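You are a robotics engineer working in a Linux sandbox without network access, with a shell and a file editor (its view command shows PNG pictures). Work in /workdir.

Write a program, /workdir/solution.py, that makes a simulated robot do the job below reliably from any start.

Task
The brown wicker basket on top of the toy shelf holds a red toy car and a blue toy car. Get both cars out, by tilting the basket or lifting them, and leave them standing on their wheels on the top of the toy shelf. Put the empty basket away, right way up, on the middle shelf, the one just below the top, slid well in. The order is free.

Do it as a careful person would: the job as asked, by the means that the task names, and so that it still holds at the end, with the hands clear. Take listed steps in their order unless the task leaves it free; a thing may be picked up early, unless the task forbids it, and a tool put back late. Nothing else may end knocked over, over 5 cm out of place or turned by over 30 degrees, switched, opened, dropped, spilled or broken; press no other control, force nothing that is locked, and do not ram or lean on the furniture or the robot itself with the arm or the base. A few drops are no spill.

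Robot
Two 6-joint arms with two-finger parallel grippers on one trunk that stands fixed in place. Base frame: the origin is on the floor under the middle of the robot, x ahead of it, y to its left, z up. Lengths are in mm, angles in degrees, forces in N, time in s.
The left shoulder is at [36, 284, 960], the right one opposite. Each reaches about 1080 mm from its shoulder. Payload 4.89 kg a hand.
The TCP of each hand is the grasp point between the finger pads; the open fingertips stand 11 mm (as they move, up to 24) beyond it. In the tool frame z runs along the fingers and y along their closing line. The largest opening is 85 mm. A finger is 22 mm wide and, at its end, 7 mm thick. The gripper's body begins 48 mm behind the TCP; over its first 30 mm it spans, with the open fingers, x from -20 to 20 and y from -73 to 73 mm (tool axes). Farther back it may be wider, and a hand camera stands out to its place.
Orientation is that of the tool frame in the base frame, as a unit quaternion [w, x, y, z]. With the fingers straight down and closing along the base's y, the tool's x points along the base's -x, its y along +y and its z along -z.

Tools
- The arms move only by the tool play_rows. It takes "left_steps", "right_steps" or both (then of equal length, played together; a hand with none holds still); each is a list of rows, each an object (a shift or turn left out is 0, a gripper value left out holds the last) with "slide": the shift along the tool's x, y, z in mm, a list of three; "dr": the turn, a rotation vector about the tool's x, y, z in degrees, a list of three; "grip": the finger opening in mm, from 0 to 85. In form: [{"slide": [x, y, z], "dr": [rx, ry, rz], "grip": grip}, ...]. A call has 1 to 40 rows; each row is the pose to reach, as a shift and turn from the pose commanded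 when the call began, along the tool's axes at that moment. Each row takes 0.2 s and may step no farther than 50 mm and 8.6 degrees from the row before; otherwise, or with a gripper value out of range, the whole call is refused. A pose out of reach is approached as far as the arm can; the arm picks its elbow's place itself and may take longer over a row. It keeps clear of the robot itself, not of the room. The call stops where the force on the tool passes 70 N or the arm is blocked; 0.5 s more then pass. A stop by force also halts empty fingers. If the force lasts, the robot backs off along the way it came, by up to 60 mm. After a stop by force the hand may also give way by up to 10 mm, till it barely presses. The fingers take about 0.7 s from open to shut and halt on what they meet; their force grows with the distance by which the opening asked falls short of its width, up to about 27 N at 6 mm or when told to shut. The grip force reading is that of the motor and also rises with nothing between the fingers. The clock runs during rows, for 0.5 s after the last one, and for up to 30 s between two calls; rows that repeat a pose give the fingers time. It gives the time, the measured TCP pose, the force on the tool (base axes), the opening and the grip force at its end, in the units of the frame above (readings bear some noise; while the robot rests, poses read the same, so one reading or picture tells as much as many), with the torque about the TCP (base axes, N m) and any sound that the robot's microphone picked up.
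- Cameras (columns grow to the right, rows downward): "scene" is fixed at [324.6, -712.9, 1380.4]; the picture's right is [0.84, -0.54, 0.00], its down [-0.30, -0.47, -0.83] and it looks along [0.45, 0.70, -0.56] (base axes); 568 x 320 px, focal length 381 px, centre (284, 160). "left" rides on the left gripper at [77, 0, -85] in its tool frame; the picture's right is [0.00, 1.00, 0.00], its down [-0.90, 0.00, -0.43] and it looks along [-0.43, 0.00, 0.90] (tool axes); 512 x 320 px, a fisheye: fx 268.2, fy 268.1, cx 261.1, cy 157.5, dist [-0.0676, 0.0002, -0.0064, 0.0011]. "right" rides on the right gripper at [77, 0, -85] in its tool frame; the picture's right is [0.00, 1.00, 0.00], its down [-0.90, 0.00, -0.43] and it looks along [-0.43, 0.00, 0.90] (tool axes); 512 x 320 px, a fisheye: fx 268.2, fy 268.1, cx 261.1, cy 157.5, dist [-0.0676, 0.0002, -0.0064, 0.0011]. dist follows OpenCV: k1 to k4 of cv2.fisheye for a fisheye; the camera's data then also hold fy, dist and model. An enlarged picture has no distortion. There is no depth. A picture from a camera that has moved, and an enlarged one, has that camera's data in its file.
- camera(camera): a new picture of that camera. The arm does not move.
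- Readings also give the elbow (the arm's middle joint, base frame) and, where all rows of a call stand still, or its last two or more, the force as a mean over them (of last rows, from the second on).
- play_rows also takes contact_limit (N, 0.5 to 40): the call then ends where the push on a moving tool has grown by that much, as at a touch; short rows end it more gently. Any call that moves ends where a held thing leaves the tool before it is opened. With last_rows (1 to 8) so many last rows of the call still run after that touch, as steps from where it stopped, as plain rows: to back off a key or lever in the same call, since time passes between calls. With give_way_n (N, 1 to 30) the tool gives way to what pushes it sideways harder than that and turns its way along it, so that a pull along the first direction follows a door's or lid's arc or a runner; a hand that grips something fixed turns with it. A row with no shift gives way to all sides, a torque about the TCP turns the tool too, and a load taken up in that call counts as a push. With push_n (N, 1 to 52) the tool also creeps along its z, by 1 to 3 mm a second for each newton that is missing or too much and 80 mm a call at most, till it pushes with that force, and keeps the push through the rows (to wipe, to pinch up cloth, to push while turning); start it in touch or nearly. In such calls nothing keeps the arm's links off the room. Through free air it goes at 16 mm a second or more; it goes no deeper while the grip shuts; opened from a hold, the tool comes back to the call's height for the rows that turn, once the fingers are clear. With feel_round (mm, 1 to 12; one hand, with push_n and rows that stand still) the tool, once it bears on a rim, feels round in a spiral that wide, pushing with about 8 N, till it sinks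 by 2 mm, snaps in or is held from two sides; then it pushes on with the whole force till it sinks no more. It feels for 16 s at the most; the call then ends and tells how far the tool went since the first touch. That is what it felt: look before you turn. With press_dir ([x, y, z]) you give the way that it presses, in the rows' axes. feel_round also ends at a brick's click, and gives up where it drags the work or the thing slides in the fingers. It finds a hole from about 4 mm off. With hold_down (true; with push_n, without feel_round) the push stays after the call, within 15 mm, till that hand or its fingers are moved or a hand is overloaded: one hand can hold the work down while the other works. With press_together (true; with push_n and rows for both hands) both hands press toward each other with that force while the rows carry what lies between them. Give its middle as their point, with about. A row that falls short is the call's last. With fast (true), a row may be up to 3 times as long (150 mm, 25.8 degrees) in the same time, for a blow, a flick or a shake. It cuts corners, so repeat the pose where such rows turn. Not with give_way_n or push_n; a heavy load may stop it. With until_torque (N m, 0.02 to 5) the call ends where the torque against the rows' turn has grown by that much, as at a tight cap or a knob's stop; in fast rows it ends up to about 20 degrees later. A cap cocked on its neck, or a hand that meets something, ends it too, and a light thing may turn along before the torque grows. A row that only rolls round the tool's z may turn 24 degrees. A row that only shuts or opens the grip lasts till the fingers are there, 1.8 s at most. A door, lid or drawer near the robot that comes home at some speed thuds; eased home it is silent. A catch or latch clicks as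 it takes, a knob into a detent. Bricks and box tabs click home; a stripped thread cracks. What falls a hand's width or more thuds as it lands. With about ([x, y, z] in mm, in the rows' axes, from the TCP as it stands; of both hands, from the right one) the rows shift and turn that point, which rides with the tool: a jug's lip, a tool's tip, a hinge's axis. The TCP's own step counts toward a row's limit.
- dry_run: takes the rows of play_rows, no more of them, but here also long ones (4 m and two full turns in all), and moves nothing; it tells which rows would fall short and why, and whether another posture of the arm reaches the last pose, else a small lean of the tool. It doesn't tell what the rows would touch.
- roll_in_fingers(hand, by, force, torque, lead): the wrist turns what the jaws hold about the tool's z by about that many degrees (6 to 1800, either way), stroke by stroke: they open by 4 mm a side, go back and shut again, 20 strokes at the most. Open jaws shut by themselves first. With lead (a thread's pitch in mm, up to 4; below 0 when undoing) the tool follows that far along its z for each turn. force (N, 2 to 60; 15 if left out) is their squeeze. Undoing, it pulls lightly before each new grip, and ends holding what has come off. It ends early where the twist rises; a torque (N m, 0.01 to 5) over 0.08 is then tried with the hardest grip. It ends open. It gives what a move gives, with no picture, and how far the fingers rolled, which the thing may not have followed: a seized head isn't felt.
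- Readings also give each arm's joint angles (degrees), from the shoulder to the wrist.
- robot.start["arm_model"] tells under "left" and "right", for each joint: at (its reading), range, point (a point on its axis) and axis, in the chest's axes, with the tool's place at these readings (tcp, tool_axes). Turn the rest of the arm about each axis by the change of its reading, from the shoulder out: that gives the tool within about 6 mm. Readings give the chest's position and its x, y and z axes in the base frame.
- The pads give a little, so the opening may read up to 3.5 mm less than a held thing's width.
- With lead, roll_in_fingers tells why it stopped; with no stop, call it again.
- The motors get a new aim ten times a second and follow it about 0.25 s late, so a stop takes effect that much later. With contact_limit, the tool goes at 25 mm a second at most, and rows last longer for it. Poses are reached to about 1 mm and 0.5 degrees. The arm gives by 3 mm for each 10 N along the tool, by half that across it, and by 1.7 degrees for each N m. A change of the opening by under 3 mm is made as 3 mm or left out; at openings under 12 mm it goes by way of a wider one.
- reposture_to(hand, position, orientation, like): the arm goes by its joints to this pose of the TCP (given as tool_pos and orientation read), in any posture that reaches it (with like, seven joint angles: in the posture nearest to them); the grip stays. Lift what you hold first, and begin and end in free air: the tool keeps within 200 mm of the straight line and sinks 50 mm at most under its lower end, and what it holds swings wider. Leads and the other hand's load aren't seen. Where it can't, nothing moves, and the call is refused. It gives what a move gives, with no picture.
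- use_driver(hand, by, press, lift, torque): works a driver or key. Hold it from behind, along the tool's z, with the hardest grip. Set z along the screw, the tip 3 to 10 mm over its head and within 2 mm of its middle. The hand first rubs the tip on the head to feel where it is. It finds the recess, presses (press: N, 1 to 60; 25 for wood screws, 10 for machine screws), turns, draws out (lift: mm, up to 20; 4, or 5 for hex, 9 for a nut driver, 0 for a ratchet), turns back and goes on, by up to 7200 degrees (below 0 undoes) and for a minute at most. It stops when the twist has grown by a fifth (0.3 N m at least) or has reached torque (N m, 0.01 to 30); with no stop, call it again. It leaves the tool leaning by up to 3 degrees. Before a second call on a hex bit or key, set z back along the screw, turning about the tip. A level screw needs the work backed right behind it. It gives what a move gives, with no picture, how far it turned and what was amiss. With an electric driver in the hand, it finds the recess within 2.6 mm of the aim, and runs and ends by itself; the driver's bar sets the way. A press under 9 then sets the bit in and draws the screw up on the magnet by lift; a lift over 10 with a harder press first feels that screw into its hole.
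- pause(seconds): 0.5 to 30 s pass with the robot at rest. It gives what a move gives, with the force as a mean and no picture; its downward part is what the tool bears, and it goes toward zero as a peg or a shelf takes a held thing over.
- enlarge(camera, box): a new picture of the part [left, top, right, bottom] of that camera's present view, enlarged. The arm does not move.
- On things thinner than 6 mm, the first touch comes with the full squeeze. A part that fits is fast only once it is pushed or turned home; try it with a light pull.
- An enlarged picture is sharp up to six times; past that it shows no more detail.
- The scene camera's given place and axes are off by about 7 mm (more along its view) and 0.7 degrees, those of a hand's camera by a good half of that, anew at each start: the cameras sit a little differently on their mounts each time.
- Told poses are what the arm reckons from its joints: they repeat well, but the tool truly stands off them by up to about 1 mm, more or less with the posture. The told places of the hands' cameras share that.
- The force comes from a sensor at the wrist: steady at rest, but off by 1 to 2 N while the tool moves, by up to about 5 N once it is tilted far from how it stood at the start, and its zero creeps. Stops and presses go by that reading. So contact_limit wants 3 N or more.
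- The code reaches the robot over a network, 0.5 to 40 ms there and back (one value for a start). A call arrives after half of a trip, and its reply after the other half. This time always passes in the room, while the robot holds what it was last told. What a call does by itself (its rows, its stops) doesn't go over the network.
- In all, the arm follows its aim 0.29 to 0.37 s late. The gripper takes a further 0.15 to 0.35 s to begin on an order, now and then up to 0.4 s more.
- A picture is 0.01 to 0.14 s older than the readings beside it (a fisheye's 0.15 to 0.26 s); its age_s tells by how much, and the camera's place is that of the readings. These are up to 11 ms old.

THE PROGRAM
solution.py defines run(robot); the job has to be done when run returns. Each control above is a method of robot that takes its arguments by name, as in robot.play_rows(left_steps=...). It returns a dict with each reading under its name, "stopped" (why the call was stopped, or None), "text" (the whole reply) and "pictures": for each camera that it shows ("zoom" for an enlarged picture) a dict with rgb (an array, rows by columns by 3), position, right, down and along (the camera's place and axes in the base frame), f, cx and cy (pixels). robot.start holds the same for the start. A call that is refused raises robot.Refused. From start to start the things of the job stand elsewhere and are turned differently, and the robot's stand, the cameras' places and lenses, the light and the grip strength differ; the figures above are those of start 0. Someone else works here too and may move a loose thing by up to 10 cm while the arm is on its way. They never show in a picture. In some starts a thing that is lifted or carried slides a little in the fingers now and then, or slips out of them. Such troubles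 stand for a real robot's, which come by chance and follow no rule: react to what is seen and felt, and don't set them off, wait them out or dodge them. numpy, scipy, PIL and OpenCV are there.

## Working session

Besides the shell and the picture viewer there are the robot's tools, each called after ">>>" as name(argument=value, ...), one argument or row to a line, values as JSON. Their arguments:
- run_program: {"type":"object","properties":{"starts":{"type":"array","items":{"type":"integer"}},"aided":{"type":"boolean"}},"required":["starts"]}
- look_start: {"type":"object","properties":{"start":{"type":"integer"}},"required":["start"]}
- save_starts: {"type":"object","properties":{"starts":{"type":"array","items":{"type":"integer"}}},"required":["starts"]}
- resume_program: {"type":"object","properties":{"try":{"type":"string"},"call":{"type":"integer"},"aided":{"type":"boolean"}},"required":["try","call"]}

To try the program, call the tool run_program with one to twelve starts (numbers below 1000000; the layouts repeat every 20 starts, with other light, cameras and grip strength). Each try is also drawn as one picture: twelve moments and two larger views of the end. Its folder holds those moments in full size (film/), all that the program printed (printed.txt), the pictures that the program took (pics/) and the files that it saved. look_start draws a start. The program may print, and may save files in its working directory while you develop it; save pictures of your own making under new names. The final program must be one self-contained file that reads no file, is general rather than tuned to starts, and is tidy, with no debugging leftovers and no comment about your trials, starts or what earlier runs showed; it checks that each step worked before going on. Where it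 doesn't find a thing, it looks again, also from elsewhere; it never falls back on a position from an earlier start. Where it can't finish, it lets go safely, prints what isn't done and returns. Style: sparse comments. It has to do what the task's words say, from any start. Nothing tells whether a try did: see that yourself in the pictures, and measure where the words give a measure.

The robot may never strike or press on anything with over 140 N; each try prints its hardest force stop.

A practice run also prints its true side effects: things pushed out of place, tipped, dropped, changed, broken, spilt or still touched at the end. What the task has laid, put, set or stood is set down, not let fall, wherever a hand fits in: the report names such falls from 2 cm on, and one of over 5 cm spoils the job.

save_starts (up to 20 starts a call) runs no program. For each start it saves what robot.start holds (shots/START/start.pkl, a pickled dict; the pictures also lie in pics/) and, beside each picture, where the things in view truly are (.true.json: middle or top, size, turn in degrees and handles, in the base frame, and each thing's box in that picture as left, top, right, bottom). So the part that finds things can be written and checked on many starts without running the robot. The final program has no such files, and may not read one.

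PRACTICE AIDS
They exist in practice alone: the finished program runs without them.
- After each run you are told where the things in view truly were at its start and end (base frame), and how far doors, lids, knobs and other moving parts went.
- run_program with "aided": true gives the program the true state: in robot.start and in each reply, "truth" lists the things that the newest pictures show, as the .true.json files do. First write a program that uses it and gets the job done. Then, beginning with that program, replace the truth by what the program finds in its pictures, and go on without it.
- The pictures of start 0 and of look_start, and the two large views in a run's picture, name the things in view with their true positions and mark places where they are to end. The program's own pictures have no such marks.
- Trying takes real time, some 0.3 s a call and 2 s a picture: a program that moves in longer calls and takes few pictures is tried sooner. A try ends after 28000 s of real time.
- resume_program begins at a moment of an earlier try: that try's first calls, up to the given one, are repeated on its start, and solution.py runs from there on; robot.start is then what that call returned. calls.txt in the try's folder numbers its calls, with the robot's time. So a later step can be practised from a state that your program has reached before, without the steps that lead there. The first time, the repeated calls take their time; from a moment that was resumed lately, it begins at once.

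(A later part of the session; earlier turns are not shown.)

```bash
cd /workdir; cat src/d_cars.py src/e_arm.py
```

```text
def rounded(lo, hi, r):
    middle, half = (np.array(hi) + lo) / 2, (np.array(hi) - lo) / 2
    return np.concatenate([middle + corners(-h, h) for h in half - r * (1 - np.eye(3))] + [middle + corners(-half, half) * (1 - .42 * r / half)])


def wheel(x, side):
    return [(x + 12 * np.cos(a), side * y, -8 + 12 * np.sin(a)) for a in np.arange(16) * np.pi / 8 for y in (19, 25)]


# A car's frame has its origin in the middle of its extent, x toward the bonnet and z up.
CAR_PARTS = np.array([rounded((-45, -19, -14), (45, 19, 6), 5), rounded((-36, -16, 3), (10, 16, 20), 5)]
                     + [wheel(x, side) for side in (-1, 1) for x in (-28, 28)])
CAR = [((-45, -25, -20), (45, 25, 6)), ((-36, -16, 6), (10, 16, 20))]
RESTS = (0, 115, -115, 180, 90, -90)
Grasp = collections.namedtuple('Grasp', 'cost tool held width opening firm')


def resting(pose, roll, level):
    axes = turn('z', pose[2]) @ turn('x', roll)
    return Frame([pose[0], pose[1], level - (CAR_PARTS @ axes[2]).min()], axes)


def paint(view, colour):
    """For each pixel, by how much it has this colour. Below zero it has not."""
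    a, b = view.colour[..., 0] - view.colour[..., 1], view.colour[..., 1] - view.colour[..., 2]
    return {'red': np.minimum(a - .4 * b - .45, 4 * b), 'blue': np.minimum(-a - b - .1, .6 - 4 * a),
            'violet': np.minimum.reduce([a - b - .36, a - .21, -.04 - b])}[colour]


def draw_car(view, camera, car, corner, shape):
    """Where the car's painted body, wooden cab and wheels show in a part of the picture, a channel for each."""
    eye = car.into(camera.origin)
    outlines = np.round((view.project(car.out(CAR_PARTS), camera) - corner) * 16).astype(np.int32)
    order = [0, 1 if eye[2] > 6 else -1] + [2 if eye[1] < -19 else -2] * 2 + [2 if eye[1] > 19 else -2] * 2
    image = np.zeros(shape, np.uint8)
    for k in np.argsort(order):
        cv2.fillConvexPoly(image, cv2.convexHull(outlines[k]), np.eye(3)[min(k, 2)].tolist(), cv2.LINE_8, 4)
    return image


def find_car(view, colour, shelf, basket):
    """The frame of the car of this colour, on the shelf's top or in the basket, or None."""
    camera, places = view.camera(), view.on_level(view.pixels, TOP + 25)
    allowed = (abs(shelf.into(places)[..., :2]) < [DEEP + 30, WIDE + 20]).all(-1)
    if basket is not None:
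        allowed |= (abs(basket.into(places)[..., :2]) < [BX, BY]).all(-1)
    tint = paint(view, colour)
    coloured = (tint > 0) & allowed & (view.valid > 0)
    area = (np.linalg.norm(places - camera.origin, axis=-1) / view.focal[0]) ** 2
    n, labels = cv2.connectedComponents(cv2.dilate(coloured.astype(np.uint8), np.ones((9, 9), np.uint8)))
    sizes = np.bincount(labels[coloured], area[coloured], n)
    if sizes.max() < 200:
        return None
    blob = (labels == sizes.argmax()) & coloured
    middle = np.average(places[blob], 0, area[blob])
    around = view.pixels[(np.linalg.norm(places - middle, axis=-1) < 85) & (view.inside > 0)]
    corner = around.min(0)
    part = np.s_[corner[1]:around[:, 1].max() + 1, corner[0]:around[:, 0].max() + 1]
    plain = ~coloured[part] & (view.valid[part] > 0)
    painted = np.clip((tint[part] - (np.percentile(tint[blob], 70) + np.percentile(tint[part][plain], 80)) / 2) / .12, -1, 1)
    level = TOP
    warmth, light = cv2.GaussianBlur(view.colour[..., 1] - view.colour[..., 2], (0, 0), 1.)[part], view.light[part]
    wood = np.minimum((warmth - np.median(warmth[plain]) - .09) / .06, -painted)
    rubber = np.minimum.reduce([(np.median(light[plain]) - light - .3) / .2, (.27 - warmth) / .08, -painted])
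    sure = np.dstack([painted, np.clip(wood, -1, 1), np.clip(rubber, -.3, 1)]) * view.valid[part][..., None]
    if basket is not None:
        level += WICKER * (abs(basket.into(middle)[:2]) < [BX, BY]).all()
        behind = hidden(basket.into(camera.origin), basket.into(places[part].reshape(-1, 3)), BASKET[:4])
        sure[behind.reshape(painted.shape) & (painted < 0)] = 0
    sure = (sure * area[part][..., None] / 3500).astype(np.float32)

    def agreement(pose, roll):
        return float(draw_car(view, camera, resting(pose, roll, level), corner, sure.shape).ravel() @ sure.ravel())

    def climb(pose, roll, steps):
        score = agreement(pose, roll)
        for step in steps:
            for _ in range(8):
                tried = [pose + step * move for move in np.r_[np.eye(3), -np.eye(3)] * [1, 1, 2]]
                better, other = max(((agreement(p, roll), p) for p in tried), key=lambda t: t[0])
                if better <= score:
                    break
                score, pose = better, other
        return score + .03 * (roll == 0) - .03 * (abs(roll) == 90), pose, roll

    fits = []
    for roll in RESTS:
        guesses = [np.r_[(middle - turn('z', yaw) @ [15 * (roll == 0), 0, 0])[:2], yaw] for yaw in range(0, 360, 20)]
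        fits += [climb(pose, roll, (5,)) for pose in sorted(guesses, key=lambda p: -agreement(p, roll))[:3]]
    fits = [climb(pose, roll, (2.5, 1, .5)) for _, pose, roll in sorted(fits, key=lambda f: -f[0])[:5]]
    score, pose, roll = max(fits, key=lambda f: f[0])
    return resting(pose, roll, level) if score > .2 else None


def find_clutter(view, shelf):
    """Boxes, in the shelf's frame, round the letter block on the shelf's top."""
    places = shelf.into(view.on_level(view.pixels, TOP + 30))
    steep = view.rays(view.pixels)[..., 2] < -.7
    seen = (paint(view, 'violet') > 0) & (view.valid > 0) & (abs(places[..., :2]) < [DEEP + 10, WIDE + 10]).all(-1) & steep
    seen &= cv2.dilate((np.maximum(paint(view, 'red'), paint(view, 'blue')) > .12).astype(np.uint8), np.ones((5, 5), np.uint8)) == 0
    if seen.sum() < 12:
        return []
    x, y, _ = np.median(places[seen], 0)
    return [((x - 32, y - 32, TOP), (x + 32, y + 32, TOP + 42))]


def car_grasps(car, level):
    """Ways to take a car: cost, tool frame, the same in the car's frame once it is squeezed, width, opening, firmness."""
    up = car.axes[2]
    k = 1 if abs(up[1]) > abs(up[2]) else 2
    down = -np.sign(up[k]) * np.eye(3)[k]
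    holds = [((-4, 0, 3), 2, 34, 10, level, True)] if k == 1 else [((0, 0, -8), 1, 38, 13 if up[2] > 0 else 7, level, True)]
    if up[2] > .9:
        holds.append(((-13, 0, 13), 0, 46, 5, level + 24, False))
    for (middle, axis, width, depth, floor, firm), way, pitch, roll, spare in itertools.product(
            holds, (1, -1), (0, 12, -12, 24, -24), (0, 9, -9, 18, -18), (26, 16)):
        closing = way * np.eye(3)[axis]
        axes = np.array([np.cross(closing, down), closing, down]).T @ turn('y', pitch)
        tool = car @ Frame(middle, axes @ turn('x', roll))
        reach = depth - finger_tip(width)
        lowest = min(tool.out(hand_points(opening) + reach * UP)[:, 2].min() for opening in (width, width + spare))
        short = max(floor + 4 - lowest, 0) / -tool.axes[2, 2]
        along = Frame((reach - short) * UP, np.eye(3))
        cost = .15 * abs(pitch) + .3 * abs(roll) + .3 * (26 - spare) + .3 * short + 20 * (not firm)
        if short < depth + 4:
            yield Grasp(cost, tool @ along, Frame(middle, axes) @ along, width, width + spare, firm)


def arm_spheres(hand, origin, axes):
    """Centres and radii of spheres round an arm at these tool poses, and its margin to the joint limits."""
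    side = 1 if hand == 'right' else -1
    base, z = np.array([60., -420. * side, 960.]), axes[..., 2]
    wrist3 = origin - 242 * z
    d = wrist3 - base
    span = np.hypot(d[:, 0], d[:, 1])
    pan = np.arctan2(d[:, 1], d[:, 0]) - side * np.arcsin(np.minimum(134 / span, 1))
    ahead = np.stack([np.cos(pan), np.sin(pan), 0 * pan], -1)
    across = np.cross(UP, ahead)
    link = np.cross(z, across)
    bend = np.linalg.norm(link, axis=-1)
    link /= bend[:, None]
    wrist2 = wrist3 - 100 * link
    out, rise = ((wrist2 - base) * ahead).sum(-1), wrist2[:, 2] - base[2]
    stretch = np.hypot(out, rise)
    lift = np.arctan2(out, rise) - np.arccos(np.clip((stretch ** 2 + 425 ** 2 - 392 ** 2) / (850 * stretch), -1, 1))
    upper = 425 * (np.sin(lift)[:, None] * ahead + np.cos(lift)[:, None] * UP)
    roll = np.degrees(np.arctan2((link * axes[..., 1]).sum(-1), -(link * axes[..., 0]).sum(-1)))
    inward = across * side
    elbow, wrist1 = base + upper + 7 * inward, wrist2 - 127 * inward
    spheres = [(base + 138 * inward + upper * t, 62) for t in (.25, .5, .75, 1)] + [(elbow + 65 * inward, 62), (elbow, 66)]
    spheres += [(elbow + (wrist1 - elbow) * t - 12 * inward, 58) for t in (.15, .3, .45, .6, .75, .88)]
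    spheres += [(wrist1 - 25 * inward, 50), (wrist1 + 30 * inward, 48), (wrist2 - 45 * inward, 46),
                (wrist2 - 25 * link, 50), (wrist2 + 40 * link, 46), (wrist3 - 25 * z, 50)]
    spheres += [(wrist3 + t * z, r) for t, r in ((15, 46), (50, 43), (85, 40), (115, 38))]
    margin = np.minimum.reduce([808 - stretch, stretch - 150, span - 170, (168 - abs(roll)) * 4,
                                (108 - np.degrees(lift)) * 4, (bend - .25) * 200])
    return np.stack([c for c, _ in spheres], 1), np.array([r for _, r in spheres]), margin


def surface(boxes):
    points = []
    for lo, hi in boxes:
        steps = [np.linspace(a, b, int((b - a) / (8 if hi[2] > -45 else 16)) + 2) for a, b in zip(lo, hi)]
        points.append(np.stack(np.meshgrid(*steps), -1).reshape(-1, 3))
    points = np.concatenate(points)
    return points[box_distance(points, boxes) > -.5]


@functools.lru_cache(None)
def hand_points(opening):
    """Points on the gripper and its camera, in the tool frame."""
    body = surface(finger_boxes(opening) + [((-56, -22, -124), (66, 22, -100)), ((-56, -22, -100), (-20, 22, -80))])
    return np.r_[body, Frame((82, 0, -98), turn('y', -25.5)).out(surface([((-18,) * 3, (18,) * 3)]))]


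def clearance(hand, poses, opening, obstacles):
    """For each tool pose, the room that is left: to the obstacles (frame, boxes) and to the arm's limits."""
    origin, axes = np.array([p.origin for p in poses]), np.array([p.axes for p in poses])
    centres, radii, room = arm_spheres(hand, origin, axes)
    points = origin[:, None] + hand_points(opening) @ axes.transpose(0, 2, 1)
    for frame, boxes in obstacles:
        room = np.minimum(room, (box_distance(frame.into(centres), boxes) - radii).min(1) - 12)
        near = box_distance(frame.into(origin), boxes) < 200
        if near.any():
            room[near] = np.minimum(room[near], box_distance(frame.into(points[near]), boxes).min(1))
    return room


def body_spheres(hand, poses):
    origin, axes = np.array([p.origin for p in poses]), np.array([p.axes for p in poses])
    centres, radii, _ = arm_spheres(hand, origin, axes)
    parts = np.array([(82, 0, -98, 26), (-38, 0, -100, 30), (0, 45, -65, 34), (0, -45, -65, 34), (0, 0, -70, 34),
                      (0, 28, -10, 30), (0, -28, -10, 30)], float)
    return np.concatenate([centres, origin[:, None] + parts[:, :3] @ axes.transpose(0, 2, 1)], 1), np.r_[radii, parts[:, 3]]


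def gap_between(poses):
    """The room between the two arms, for lists of poses by hand."""
    (a, ra), (b, rb) = (body_spheres(hand, poses[hand]) for hand in HANDS)
    return (np.linalg.norm(a[:, :, None] - b[:, None], axis=-1) - ra[:, None] - rb).min((1, 2)) - 25


def between(a, b, t):
    swing = Rotation.from_matrix(a.axes.T @ b.axes).as_rotvec()
    return Frame(a.origin + t * (b.origin - a.origin), a.axes @ Rotation.from_rotvec(t * swing).as_matrix())


def line(start, goals, step):
    """Poses from the start through the goals, a step apart at most."""
    poses = []
    for a, b in zip([start] + goals, goals):
        n = int(max(np.linalg.norm(b.origin - a.origin) / step, angle_between(a.axes, b.axes) / min(8, step / 4))) + 1
        poses += [between(a, b, (k + 1) / n) for k in range(n)]
    return poses


def pointing(yaw, pitch):
    """Tool axes with the fingers down, pitched away from the robot, and the camera on the robot's side."""
    return turn('z', yaw) @ turn('y', -pitch) @ DOWN


class Arms:
    def __init__(self, robot):
        self.robot, self.readings = robot, robot.start
        self.aim = {hand: self.pose(hand) for hand in HANDS}
        self.mounts = {name: np.zeros(6) for name in HANDS + ('scene',)}

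    def pose(self, hand):
        q = self.readings[hand + '_orientation']
        return Frame(self.readings[hand + '_tool_pos'], Rotation.from_quat([*q[1:], q[0]]).as_matrix())

    def opening(self, hand):
        return self.readings[hand + '_opening']

    def holds(self, hand, least, most):
        return least < self.opening(hand) < most and self.readings[hand + '_gripper_force'] > 12

    def view(self, name, picture=None):
        picture = picture or self.robot.camera(camera=name)['pictures'][name]
        own = (self.pose(name), self.opening(name)) if name in HANDS else ()
        view = View(name, picture, self.mounts, *own)
        for hand in HANDS:
            if hand != name:
                centres, radii = body_spheres(hand, [self.pose(hand)])
                view.mask_spheres(centres[0], radii)
        return view

    def play(self, paths, grip=None, **options):
        """Move along lists of poses by hand. Returns whether the hands got to the end."""
        for first in range(0, max(map(len, paths.values())), 40):
            steps = {}
            for hand, path in paths.items():
                moves = [self.aim[hand].inverse() @ pose for pose in path[first:first + 40]]
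                steps[hand + '_steps'] = [{'slide': m.origin.tolist(), **({} if grip is None else {'grip': grip}),
                                           'dr': Rotation.from_matrix(m.axes).as_rotvec(degrees=True).tolist()} for m in moves]
            self.readings = self.robot.play_rows(**steps, **options)
            arrived = not self.readings['stopped']
            for hand, path in paths.items():
                goal = path[first:first + 40][-1]
                reached = not self.readings['stopped'] and np.linalg.norm(self.pose(hand).origin - goal.origin) < 8
                self.aim[hand] = goal if reached else self.pose(hand)
                arrived &= reached
            if not arrived:
                return False
        return True

    def go(self, goals, step=40., **options):
        """Move straight to a pose for each hand named."""
        n = max(len(line(self.aim[hand], [goal], step)) for hand, goal in goals.items())
        return self.play({hand: [between(self.aim[hand], goal, (k + 1) / n) for k in range(n)]
                          for hand, goal in goals.items()}, **options)

    def grip(self, hands, opening):
        self.play({hand: [self.aim[hand]] for hand in hands}, opening)

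    def back_off(self, hands, distance):
        return self.go({hand: self.aim[hand].back(distance) for hand in hands}, 20)
```

```bash
cd /workdir; cat src/f_job.py
```

```text
class Scene:
    """What is known of the shelf and the things on it, and the free moves that it takes to know it."""

    def __init__(self, robot):
        self.arms = Arms(robot)
        self.poses, self.level, self.cars, self.clutter = {}, TOP, {}, []

    @property
    def shelf(self):
        return Frame.flat(self.poses['shelf'])

    @property
    def basket(self):
        return Frame.flat(self.poses['basket'], self.level) if 'basket' in self.poses else None

    def obstacles(self, *without):
        floor = 'floor' not in without
        things = {'shelf': (self.shelf, SHELF[1 - floor:] + WALLS + self.clutter), 'stand': (Frame.flat((0, 0, 0)), STAND),
                  'basket': (self.basket, BASKET[:4 + floor]), **{colour: (car, CAR) for colour, car in self.cars.items()}}
        return [thing for name, thing in things.items() if name not in without and thing[0] is not None]

    def travel(self, hand, goal, opening=85):
        """Go through free air: straight, over the top or in front of the shelf."""
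        def detour(pose, x, z):
            drawn = self.shelf.axes[:, 0] * min(x - self.shelf.into(pose.origin)[0], 0)
            return [pose.moved(drawn) if pose.origin[2] < TOP else pose.raised(z), pose.raised(z).moved(drawn)]

        start, other, routes = self.arms.aim[hand], HANDS[hand == 'left'], []
        for x, z in ((999, 0), (999, 900), (999, 980), (-230, 0), (-300, 0), (-230, 900), (-300, 900), (-230, 980)):
            corners_ = [p for p in detour(start, x, z) + detour(goal, x, z)[::-1]
                        if min(np.linalg.norm(p.origin - end.origin) for end in (start, goal)) > 1]
            path = line(start, corners_ + [goal], 36)
            room = np.minimum(clearance(hand, [start] + path, opening, self.obstacles()),
                              gap_between({hand: [start] + path, other: [self.arms.aim[other]]}))
            routes.append((room.min() - min(room[0], room[-1], 18), room.min() - min(room[0], room[-1], 0), path))
            if routes[-1][0] > -1:
                break
        _, margin, path = max(routes, key=lambda route: route[0])
        if margin < -3:
            raise Trouble(f'no free way for the {hand} hand')
        if self.arms.play({hand: path}, opening):
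            return
        if np.linalg.norm(self.arms.aim[hand].origin - goal.origin) > 30:
            raise Trouble(f'the {hand} hand was stopped on its way')

    def park(self, hand):
        goal = Frame((340, 330 if hand == 'left' else -330, 1080), DOWN)
        if np.linalg.norm(self.arms.aim[hand].origin - goal.origin) > 20:
            self.travel(hand, goal)

    def viewpoint(self, hand, x, y, distance=340):
        """A tool pose from which the hand's camera looks down at this place of the shelf's top, or None."""
        for tilt in (14, 21, 28, 35, 42):
            axes = pointing(self.shelf.yaw, tilt - 23)
            eye = self.shelf.out([x, y, TOP + 50] + distance * turn('y', -tilt) @ UP)
            pose = Frame(eye - axes @ LENS, axes)
            if clearance(hand, [pose], 85, self.obstacles())[0] > 8:
                return pose
        return None

    def look_down(self, x, y, hands=('right', 'left')):
        for hand in hands:
            pose = self.viewpoint(hand, x, y)
            if pose is not None:
                other = HANDS[hand == 'left']
                if gap_between({hand: [pose], other: [self.arms.aim[other]]})[0] < 40:
                    self.park(other)
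                self.travel(hand, pose)
                return self.arms.view(hand)
        raise Trouble('no place to look at the shelf from')

    def survey(self):
        pictures = self.arms.readings['pictures']
        views = [self.arms.view(name, pictures[name]) for name in HANDS + ('scene',)]
        for x, pitch in ((430, 0), (380, 20), (0, 0)):
            fit_scene(views[:2], {}, [], reaches=(16, 12, 8, 4), calibrate=True)
            self.poses['shelf'], share = find_shelf(views)
            if share > .45:
                break
            if not x:
                raise Trouble('the shelf was not found')
            self.arms.go({hand: Frame((x, y, 1150), pointing(0, pitch)) for hand, y in zip(HANDS, (170, -250))})
            views = [self.arms.view(name) for name in HANDS + ('scene',)]
        close = [self.look_down(0, 210, ['left']), self.look_down(-20, -165, ['right'])]
        views = views[:2] + close
        fit_scene(views, {}, [], reaches=(16, 12, 8, 4), calibrate=True)
        self.poses['shelf'], share = best_fit(views, {}, 'shelf', [self.poses['shelf']], (48, 100))
        if share < .4:
            raise Trouble('the shelf was not found')
        self.poses = fit_scene(views, self.poses, ['shelf'], calibrate=True)
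        self.poses['basket'], share = find_basket(close, self.poses['shelf'])
        if share > .5:
            self.poses = fit_scene(views, self.poses, ['shelf', 'basket'], reaches=(4, 3, 3), calibrate=True)
        self.see_clutter(close[0])
        self.park('left')

    def see_clutter(self, view):
        self.clutter = find_clutter(view, self.shelf) or self.clutter

    def see_car(self, view, colour):
        car = find_car(view, colour, self.shelf, self.basket if self.level == TOP else None)
        if car is not None:
            self.cars[colour] = car
        return car

    def has_moved(self, view, colour):
        car = find_car(view, colour, self.shelf, self.basket)
        return car is not None and changed(car, self.cars[colour], 35, 180)

    def locate_basket(self):
        x, y, _ = self.shelf.into(self.basket.origin)
        for place in ((x, y), (x - 40, y + 80), (-40, -200), (-40, 100)):
            view = self.look_down(*place)
            pose, share = find_basket([view], self.poses['shelf'])
            if share > .5:
                self.poses['basket'] = pose
                if np.linalg.norm(self.shelf.into(self.basket.origin)[:2] - place) > 60:
                    view = self.look_down(*self.shelf.into(self.basket.origin)[:2])
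                    self.poses['basket'], _ = best_fit([view], self.poses, 'basket', [pose], (28, 28))
                return view
        raise Trouble('the basket was not found on the top of the shelf')

    def locate_car(self, colour, view=None):
        """Find a car and see it from nearly above."""
        places = [(-20, y) for y in (200, -200, 0)]
        if colour in self.cars:
            places.insert(0, self.shelf.into(self.cars[colour].origin)[:2])
        for _ in range(6):
            view = view or self.look_down(*places.pop(0))
            self.see_clutter(view)
            car = self.see_car(view, colour)
            if car is not None and abs(self.shelf.axes[:, 1] @ (car.origin - view.camera().origin)) < 160:
                return car
            if car is not None:
                places.insert(0, self.shelf.into(car.origin)[:2])
            if not places:
                break
            view = None
        self.cars.pop(colour, None)
        raise Trouble(f'the {colour} car was not found')

    def in_basket(self, car):
        return self.level == TOP and (abs(self.basket.into(car.origin)[:2]) < [BX, BY]).all()


def changed(a, b, distance, angle):
    return np.linalg.norm(a.origin - b.origin) > distance or angle_between(a.axes, b.axes) > angle


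class CarMover:
    def __init__(self, scene):
        self.scene, self.arms, self.stood, self.missed = scene, scene.arms, set(), []

    def stands(self, colour):
        car = self.scene.cars.get(colour)
        return (colour in self.stood and car is not None and car.axes[2, 2] > .9 and not self.scene.in_basket(car)
                and (abs(self.scene.shelf.into(car.out(CAR_PARTS))[..., :2]) < [DEEP + 5, WIDE + 5]).all())

    def floor(self, car):
        return TOP + WICKER * self.scene.in_basket(car)

    def covered(self, car, tool):
        """The share of the car that the basket hides from the camera of a hand at this pose."""
        basket = self.scene.basket
        return hidden(basket.into(tool.out(LENS)), basket.into(car.out(CAR_PARTS[0])), BASKET[:4]).mean()

    def grasps(self, colour, hand):
        """Cost and grasp for the best of the grasps for which this hand has room."""
        car, obstacles, rated = self.scene.cars[colour], self.scene.obstacles('floor', colour), []
        for grasp in sorted(car_grasps(car, self.floor(car)), key=lambda g: g.cost):
            if len(rated) > 7 and grasp.cost - 12 > rated[7][0]:
                break
            tool = grasp.tool
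            poses = [tool, tool.back(25), tool.back(50), tool.back(50).raised(890), tool.moved(45 * UP), tool.raised(890)]
            if clearance(hand, poses[::3], grasp.opening, []).min() > 2:
                room = clearance(hand, poses, grasp.opening, obstacles).min()
                if room > 2:
                    cost = grasp.cost + .03 * angle_between(tool.axes, pointing(self.scene.shelf.yaw, 0))
                    cost += 10 * self.covered(car, tool) + 8 * sum(not changed(tool, old, 12, 20) for old in self.missed)
                    rated = sorted(rated + [(cost - 1.5 * min(room, 8), grasp)], key=lambda r: r[0])
        return rated[:8]

    def spots(self, colour, grasp):
        """Cost and frame of the places for the car, the best first.

        A car is best stood along the shelf, where it cannot roll off. A tipped one is set so that it
        falls toward its wheels, and one that is held by its cab only is just moved clear of the basket's wall.
        """
        scene, car = self.scene, self.scene.cars[colour]
        roll = np.degrees(np.arctan2(car.axes[2, 1], car.axes[2, 2]))
        rolls = [0] if abs(roll) < 45 else [42 * np.sign(roll)] if abs(roll) < 150 else [137, -137]
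        inside = scene.in_basket(car) and not grasp.firm
        if inside:
            places = scene.basket.out([(x, y, 20) for x in range(-40, 41, 20) for y in range(-60, 61, 20)])
        else:
            places = scene.shelf.out([(x, y, TOP + 20) for x in range(-60, 61, 15) for y in range(-315, 316, 15)])
        yaws = np.r_[car.yaw, scene.shelf.yaw + np.arange(0, 360, 45)]
        outline = np.array([[(x, y, 0) for x in (-45, 0, 45) for y in (-25, 0, 25)] @ turn('z', yaw).T for yaw in yaws])
        points = places[:, None, None] + outline
        space = np.min([box_distance(f.into(points), boxes).min(-1) for f, boxes in scene.obstacles('floor', colour)], 0)
        cost = .1 * abs(wrap(yaws - car.yaw)) + .03 * np.linalg.norm(places - car.origin, axis=1)[:, None]
        cost -= np.minimum(space, 70 if inside else 35)
        if not inside:
            cost += .3 * abs(scene.shelf.into(places)[:, :1] - 15) + .5 * abs(wrap(yaws - scene.shelf.yaw - 90, 180))
        if not inside and scene.level == TOP:
            away = box_distance(scene.basket.into(points), [((-BX - 300, -BY, 0), (BX, BY, BZ))]).min(-1)
            last = any(self.stands(other) for other in COLOURS if other != colour)
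            cost += .4 * abs(away - (55 if last else 180))
            space = np.minimum(space, away - 23)
        order = sorted(np.argwhere(space > 22), key=lambda at: cost[tuple(at)])[:900]
        return [(cost[i, j], resting((*places[i, :2], yaws[j]), r, TOP + WICKER * inside)) for i, j in order for r in rolls]

    def carry_path(self, colour, hand, grasp, track):
        """The way along a track to just over its end, with the car as low as it can pass, or None."""
        load, obstacles = grasp.held.into(CAR_PARTS.reshape(-1, 3)), self.scene.obstacles('floor', colour)
        levels = [[pose.moved(UP * (TOP + height - pose.out(load)[:, 2].min())) for pose in track] for height in (32, 75, BZ + 30)]
        if clearance(hand, levels[0], 0, []).min() < 2:
            return None
        rooms = []
        for poses in levels:
            points = np.array([pose.out(load) for pose in poses])
            passes = np.min([box_distance(frame.into(points), boxes).min(1) for frame, boxes in obstacles], 0)
            rooms.append(np.minimum(passes - 20, clearance(hand, poses, grasp.width, obstacles) - 6))
        free = np.array(rooms) > 0
        need = np.where(free.any(0), free.argmax(0), 2)
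        need = np.maximum(need[:-1], need[1:])
        need = np.minimum(np.maximum.accumulate(need), np.maximum.accumulate(need[::-1])[::-1])
        if min(min(rooms[level][k:k + 2]) for k, level in enumerate(need)) < -4:
            return None
        stops = [pose for k, level in enumerate(need) for pose in levels[level][k:k + 2]] + [levels[0][-1]]
        return line(track[0], [b for a, b in zip([track[0]] + stops, stops) if changed(a, b, .1, .1)], 32)

    def tracks(self, start, end):
        """Ways to carry a car: turned first, and then kept back from the shelf's front edge if that can be done."""
        shelf, turned = self.scene.shelf, Frame(start.origin, end.axes)
        half = between(turned, end, .5)
        bow = min(15 - shelf.into(half.origin)[0], .3 * np.linalg.norm(end.origin - start.origin) - 30)
        for shift in (bow, bow / 2, 0) if bow > 10 else (0,):
            yield [start] + line(start, [turned, half.moved(shift * shelf.axes[:, 0]), end], 30)

    def choose_spot(self, colour, hand, grasp, start, limit=np.inf):
        """Cost, frame and way for the best place that the hand can bring the car to, or None."""
        spots = [spot for spot in self.spots(colour, grasp) if spot[0] < limit]
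        if not spots:
            return None
        obstacles, opening, blocked = self.scene.obstacles('floor', colour), grasp.width + 16, []
        tools = [spot @ grasp.held for _, spot in spots]
        reach = np.minimum(clearance(hand, tools, 85, []), clearance(hand, [t.raised(880) for t in tools], 85, []))
        for k in np.flatnonzero(reach > 8)[:300]:
            tool, (cost, spot) = tools[k], spots[k]
            if sum(angle_between(tool.axes, axes) < 5 for axes in blocked) > 1:
                continue
            poses = [tool, tool.back(50), tool.moved(50 * UP), tool.raised(880)]
            above_floor = tool.out(hand_points(opening))[:, 2].min() > self.floor(spot)
            if above_floor and clearance(hand, poses, opening, obstacles).min() > 8:
                for track in self.tracks(start, tool):
                    path = self.carry_path(colour, hand, grasp, track)
                    if path is not None:
                        return cost, spot, path
                blocked.append(tool.axes)
        return None

    def plan(self, colours):
        """The best (colour, hand, grasp), with the place to set the car down reckoned in, or None."""
        options = [(cost + 4 * (hand == 'left'), colour, hand, grasp)
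                   for colour in colours for hand in HANDS for cost, grasp in self.grasps(colour, hand)]
        best, least = None, np.inf
        for cost, colour, hand, grasp in sorted(options, key=lambda option: option[0]):
            choice = self.choose_spot(colour, hand, grasp, grasp.tool, (least - cost) / .3)
            if choice is not None:
                best, least = (colour, hand, grasp), cost + .3 * choice[0] - 1
        return best

    def drag(self, colour):
        """Draw a car that no hand can take into the open, with the shut fingers pressed lightly on it."""
        scene, arms, car = self.scene, self.arms, self.scene.cars[colour]
        obstacles, body = scene.obstacles('floor', colour), car.out(CAR_PARTS.reshape(-1, 3))
        top = np.r_[car.out([-10, 0, 0])[:2], body[:, 2].max() - 4]
        middle = scene.basket.origin if scene.in_basket(car) else scene.shelf.origin
        shifts = []
        for angle, length in itertools.product(range(0, 360, 20), (30, 55)):
            shift = length * turn('z', angle)[:, 0]
            space = [min(box_distance(f.into(body + t * shift), boxes).min() for f, boxes in obstacles) for t in (0, .5, 1)]
            if space[1] > min(space[0], 8) and (abs(scene.shelf.into(top + shift)[:2]) < [DEEP - 45, WIDE]).all():
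                shifts.append((.5 * np.linalg.norm(top + shift - middle) - min(space[2], 50), shift))
        for _, shift in sorted(shifts, key=lambda s: s[0]):
            for pitch, hand, yaw in itertools.product((0, 15, 30), ('right', 'left'), (0, -45, 45, -90, 90, 180)):
                axes = turn('z', scene.shelf.yaw) @ turn('y', -pitch) @ pointing(yaw, 0)
                touch = Frame(top, axes).back(finger_tip(0))
                poses = [touch.moved(t * shift + z * UP) for t in (0, .5, 1) for z in (-6, 40, 110)]
                if clearance(hand, poses, 0, obstacles).min() > 4:
                    scene.park(HANDS[hand == 'left'])
                    scene.travel(hand, poses[2], 0)
                    arms.go({hand: poses[1]}, 25)
                    if not arms.go({hand: touch.moved(-14 * UP)}, 10, contact_limit=3):
                        arms.go({hand: arms.aim[hand].moved(shift)}, 8, push_n=5)
                    return arms.go({hand: arms.aim[hand].raised(900)}, 25)
        raise Trouble(f'no way to take the {colour} car')

    def take(self, colour, hand, grasp):
        """Go down in steps, looking after each, and shut the fingers only if the car is where it was."""
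        scene, arms, car = self.scene, self.arms, self.scene.cars[colour]
        hold, planned = car.inverse() @ grasp.tool, car
        doubts = sum(not changed(grasp.tool, old, 25, 180) for old in self.missed)
        scene.park(HANDS[hand == 'left'])
        scene.travel(hand, grasp.tool.back(50).raised(890), grasp.opening)
        for distance, slack in ((50, 9), (22, 7), (0, 5)):
            if not arms.go({hand: (car @ hold).back(distance)}, 20, contact_limit=4):
                break
            seen = scene.see_car(arms.view(hand), colour)
            poor_view = doubts > 1 or self.covered(car, arms.aim[hand]) > .4
            if seen is None:
                if not poor_view:
                    break
            elif poor_view or seen.axes[2] @ car.axes[2] < .99:
                if changed(seen, car, 12 + 3 * doubts, 30):
                    break
            elif changed(seen, car, slack, 12) or changed(seen, planned, 10, 12):
                break
            else:
                car = seen
            scene.cars[colour] = car
        else:
            arms.grip([hand], grasp.width - 8)
            if arms.holds(hand, grasp.width - 7, grasp.width + 14):
                return True
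        self.missed.append(grasp.tool)
        self.let_go(hand, grasp.opening, max(50 - distance, 0))
        return False

    def let_go(self, hand, opening, distance):
        self.arms.grip([hand], opening)
        near = self.arms.aim[hand].back(distance)
        self.arms.play({hand: line(self.arms.aim[hand], [near, near.raised(890)], 25)})

    def put(self, colour, hand, grasp):
        """Returns whether the car was still in the fingers when it touched down, right way up."""
        scene, arms = self.scene, self.arms
        choice = self.choose_spot(colour, hand, grasp, arms.aim[hand])
        if choice is None:
            self.missed.append(grasp.tool)
            return False
        _, spot, path = choice
        lifted = int(np.argmax([round(pose.origin[2]) for pose in path])) + 1
        arrived = all(arms.play({hand: part}) and arms.holds(hand, 20, 60) for part in (path[:lifted], path[lifted:]) if part)
        if arms.holds(hand, 20, 60):
            drop = arms.aim[hand].origin[2] - (spot @ grasp.held).origin[2] + 8
            arms.go({hand: arms.aim[hand].moved(-drop * UP)}, 10, contact_limit=4)
        scene.cars[colour] = spot
        return arrived and arms.holds(hand, 20, 60) and spot.axes[2, 2] > .9

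    def run(self):
        scene = self.scene
        for attempt in range(18):
            view = scene.locate_basket() if scene.level == TOP else None
            for colour in COLOURS:
                if not self.stands(colour) or view is None or scene.has_moved(view, colour):
                    scene.locate_car(colour, view)
            left = [colour for colour in COLOURS if not self.stands(colour)]
            if not left:
                return
            plan = self.plan(left)
            if plan is None:
                self.drag(left[attempt % len(left)])
            elif self.take(*plan):
                colour, hand, grasp = plan
                self.stood.discard(colour)
                if self.put(colour, hand, grasp):
                    self.stood.add(colour)
                self.let_go(hand, grasp.width + 16, 50)
                scene.locate_car(colour, self.arms.view(hand))
        raise Trouble('the cars could not be taken and set down')


class BasketMover:
    """Carries the basket by its front and left walls to the edge of the middle shelf, then pushes it in."""
    SET_DOWN, LET_GO = -145, -95

    def __init__(self, scene):
        self.scene, self.arms = scene, scene.arms

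    @staticmethod
    def holds(side):
        """Cost, tool frame in the basket's frame and length of the approach, for the ways to pinch a wall."""
        for lean, along, way in itertools.product((0, 15, 30, 45), (-60, -30, 0), (1, -1)):
            c, s = np.cos(np.radians(lean)), np.sin(np.radians(lean))
            z = BZ - min(48 * c - 20 * s - 6, 34)
            if side == 'left' and way > 0:
                yield .15 * lean - .08 * along, Frame((along, BY - 3, z), turn('y', -lean) @ DOWN), 72 / c
            elif side == 'front':
                axes = turn('z', 90 * way) @ turn('y', -lean) @ DOWN
                yield .3 * lean - .05 * along, Frame((3 - BX, along * way, z), axes), 72 / c

    def at(self, x, y, z):
        return self.scene.shelf @ Frame.flat((x, y, 0), z)

    def way(self, y):
        """The basket's poses from where it stands to over the edge of the middle shelf."""
        lifted = self.scene.basket.moved(30 * UP)
        out = lifted.moved(self.scene.shelf.axes[:, 0] * (-200 - self.scene.shelf.into(lifted.origin)[0]))
        return [lifted, out, self.at(-292, y, TOP + 30), self.at(-292, y, 600), self.at(-200, y, MIDDLE + 55),
                self.at(self.SET_DOWN, y, MIDDLE + 45)]

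    def options(self, hand, side, y):
        basket, obstacles, rated = self.scene.basket, self.scene.obstacles('basket'), []
        way = line(basket, self.way(y) + [self.at(self.SET_DOWN, y, MIDDLE)], 60)
        last = self.at(self.LET_GO if side == 'front' else self.SET_DOWN, y, MIDDLE)
        for cost, hold, approach in self.holds(side):
            poses = [(basket @ hold).back(approach)] + [pose @ hold for pose in [basket] + way]
            ends = [last @ hold, (last @ hold).back(approach)]
            if clearance(hand, poses + ends, 40, []).min() > 3:
                fits = box_distance(np.concatenate([hold.back(d).out(hand_points(40)) for d in range(0, 80, 12)]), BASKET).min()
                room = clearance(hand, poses + ends, 40, obstacles).min()
                if fits > 3 and room > 0:
                    rated.append((cost, room, hold, approach, poses))
        return rated

    def plan(self):
        """Where along the shelf the basket goes, and for each hand its hold and the length of its approach."""
        plans = []
        for y in (-110, -30, -170, 60):
            for a, b in itertools.product(self.options('left', 'left', y), self.options('right', 'front', y)):
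                room = min(a[1], b[1], gap_between({'left': a[4], 'right': b[4]}).min())
                if room > 0:
                    plans.append((a[0] + b[0] - min(room, 25), y, {'left': a[2:4], 'right': b[2:4]}))
            if plans and y != -110:
                break
        for y, hand in itertools.product((-60, 60, -170), ('right', 'left')):
            if not plans:
                plans = [(cost - min(room, 25), y, {hand: (hold, approach)})
                         for cost, room, hold, approach, _ in self.options(hand, 'front', y) if abs(hold.origin[1]) < 1]
        if not plans:
            raise Trouble('no way to carry the basket')
        return min(plans, key=lambda plan: plan[0])[1:]

    def holding(self, hands):
        return [hand for hand in hands if self.arms.holds(hand, 2.5, 12)]

    def take(self, holds):
        """Go down in steps, looking after each, and shut the fingers only if the basket is where it was."""
        scene, arms, planned = self.scene, self.arms, self.scene.basket
        for hand in set(HANDS) - set(holds):
            scene.park(hand)
        for hand in sorted(holds, reverse=True):
            scene.travel(hand, (planned @ holds[hand][0]).back(holds[hand][1]), 40)
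        for part in (1, .5, 0):
            free = part == 1 or arms.go({hand: (scene.basket @ hold).back(approach * part)
                                         for hand, (hold, approach) in holds.items()}, 20, contact_limit=5)
            if not free:
                break
            if part:
                views = [arms.view(hand) for hand in holds]
                scene.poses['basket'], share = best_fit(views, scene.poses, 'basket', [scene.poses['basket']], (12, 12))
                if share < .3 or changed(scene.basket, planned, 12, 4):
                    break
        else:
            arms.grip(holds, 0)
            if len(self.holding(holds)) == len(holds):
                return True
        self.let_go(holds, 1 - part)
        return False

    def let_go(self, holds, part=1):
        self.arms.grip(holds, 40)
        self.arms.go({hand: self.arms.aim[hand].back(approach * part) for hand, (_, approach) in holds.items()}, 20)

    def now(self, holds):
        hand = max(holds)
        return self.arms.aim[hand] @ holds[hand][0].inverse()

    def move(self, holds, goals, step=20, **options):
        path = line(self.now(holds), goals, step)
        return self.arms.play({hand: [pose @ hold for pose in path] for hand, (hold, _) in holds.items()}, **options)

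    def carry(self, y, holds):
        """Returns whether the basket has left the top."""
        scene, way = self.scene, self.way(y)
        if not self.move(holds, way[:1], 10) or len(self.holding(holds)) < len(holds):
            self.move(holds, [scene.basket], 10, contact_limit=5)
            self.let_go(holds)
            return False
        for goal in way[1:]:
            for _ in range(3):
                if not self.holding(holds) or self.move(holds, [goal]):
                    break
        if not self.holding(holds):
            raise Trouble('the basket slipped out of the fingers')
        self.move(holds, [self.at(self.SET_DOWN, y, MIDDLE - 2)], 10, contact_limit=4)
        front = {max(holds): holds[max(holds)]}
        scene.level, scene.poses['basket'] = MIDDLE, np.r_[self.now(holds).origin[:2], scene.shelf.yaw]
        if len(holds) > 1:
            self.let_go({'left': holds['left']})
        self.move(front, [self.now(front).moved(scene.shelf.axes[:, 0] * (self.LET_GO - self.SET_DOWN))], 10)
        scene.poses['basket'][:2] = self.now(front).origin[:2]
        self.let_go(front)
        return True

    def push_poses(self, hand):
        """Tool poses to look at the basket on the middle shelf from, to begin the push and to end it."""
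        scene, rated = self.scene, []
        x, y, _ = scene.shelf.into(scene.basket.origin)
        for pitch, back in itertools.product((35, 45, 55), (-280, -250, -220)):
            axes = pointing(0, pitch)
            tip = (hand_points(85) @ axes[0]).max()
            poses = [scene.shelf @ Frame(p, axes) for p in ((back, y, MIDDLE + 170), (min(x - BX - tip - 25, -160), y, MIDDLE + 55),
                                                            (DEEP - 2 * BX - tip + 2, y, MIDDLE + 55))]
            rated.append((min(clearance(hand, line(poses[0], poses, 40), 85, scene.obstacles('basket')).min(), 20) - .2 * pitch - .05 * back, poses))
        return max(rated, key=lambda r: r[0])

    def push(self):
        scene, arms = self.scene, self.arms
        hand = max(HANDS, key=lambda hand: self.push_poses(hand)[0] + 15 * (hand == 'right'))
        scene.park(HANDS[hand == 'left'])
        for attempt in range(4):
            scene.travel(hand, self.push_poses(hand)[1][0])
            views = [arms.view(hand)]
            pose, share = best_fit(views, scene.poses, 'basket', [scene.poses['basket']], (130, 110), MIDDLE)
            if share > .35:
                scene.poses['basket'] = pose
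                outline = scene.shelf.into(scene.basket.out(corners((-BX, -BY, 0), (BX, BY, BZ))))
                if attempt and outline[:, 0].min() > 12 - DEEP:
                    return
            elif attempt > 1:
                break
            _, start, end = self.push_poses(hand)[1]
            scene.travel(hand, start)
            arms.go({hand: end}, 20, contact_limit=8)
            shift = scene.shelf.axes[:, 0] * (DEEP - BX + 2 - scene.shelf.into(scene.basket.origin)[0])
            scene.poses['basket'][:2] += (shift + scene.shelf.axes[:, 0] * (scene.shelf.axes[:, 0] @ (arms.aim[hand].origin - end.origin)))[:2]
            arms.go({hand: start}, 25)
        raise Trouble('the basket is not seen well in on the middle shelf')

    def run(self):
        for _ in range(6):
            self.scene.locate_basket()
            y, holds = self.plan()
            if self.take(holds) and self.carry(y, holds):
                return self.push()
        raise Trouble('no firm hold on the basket')
```

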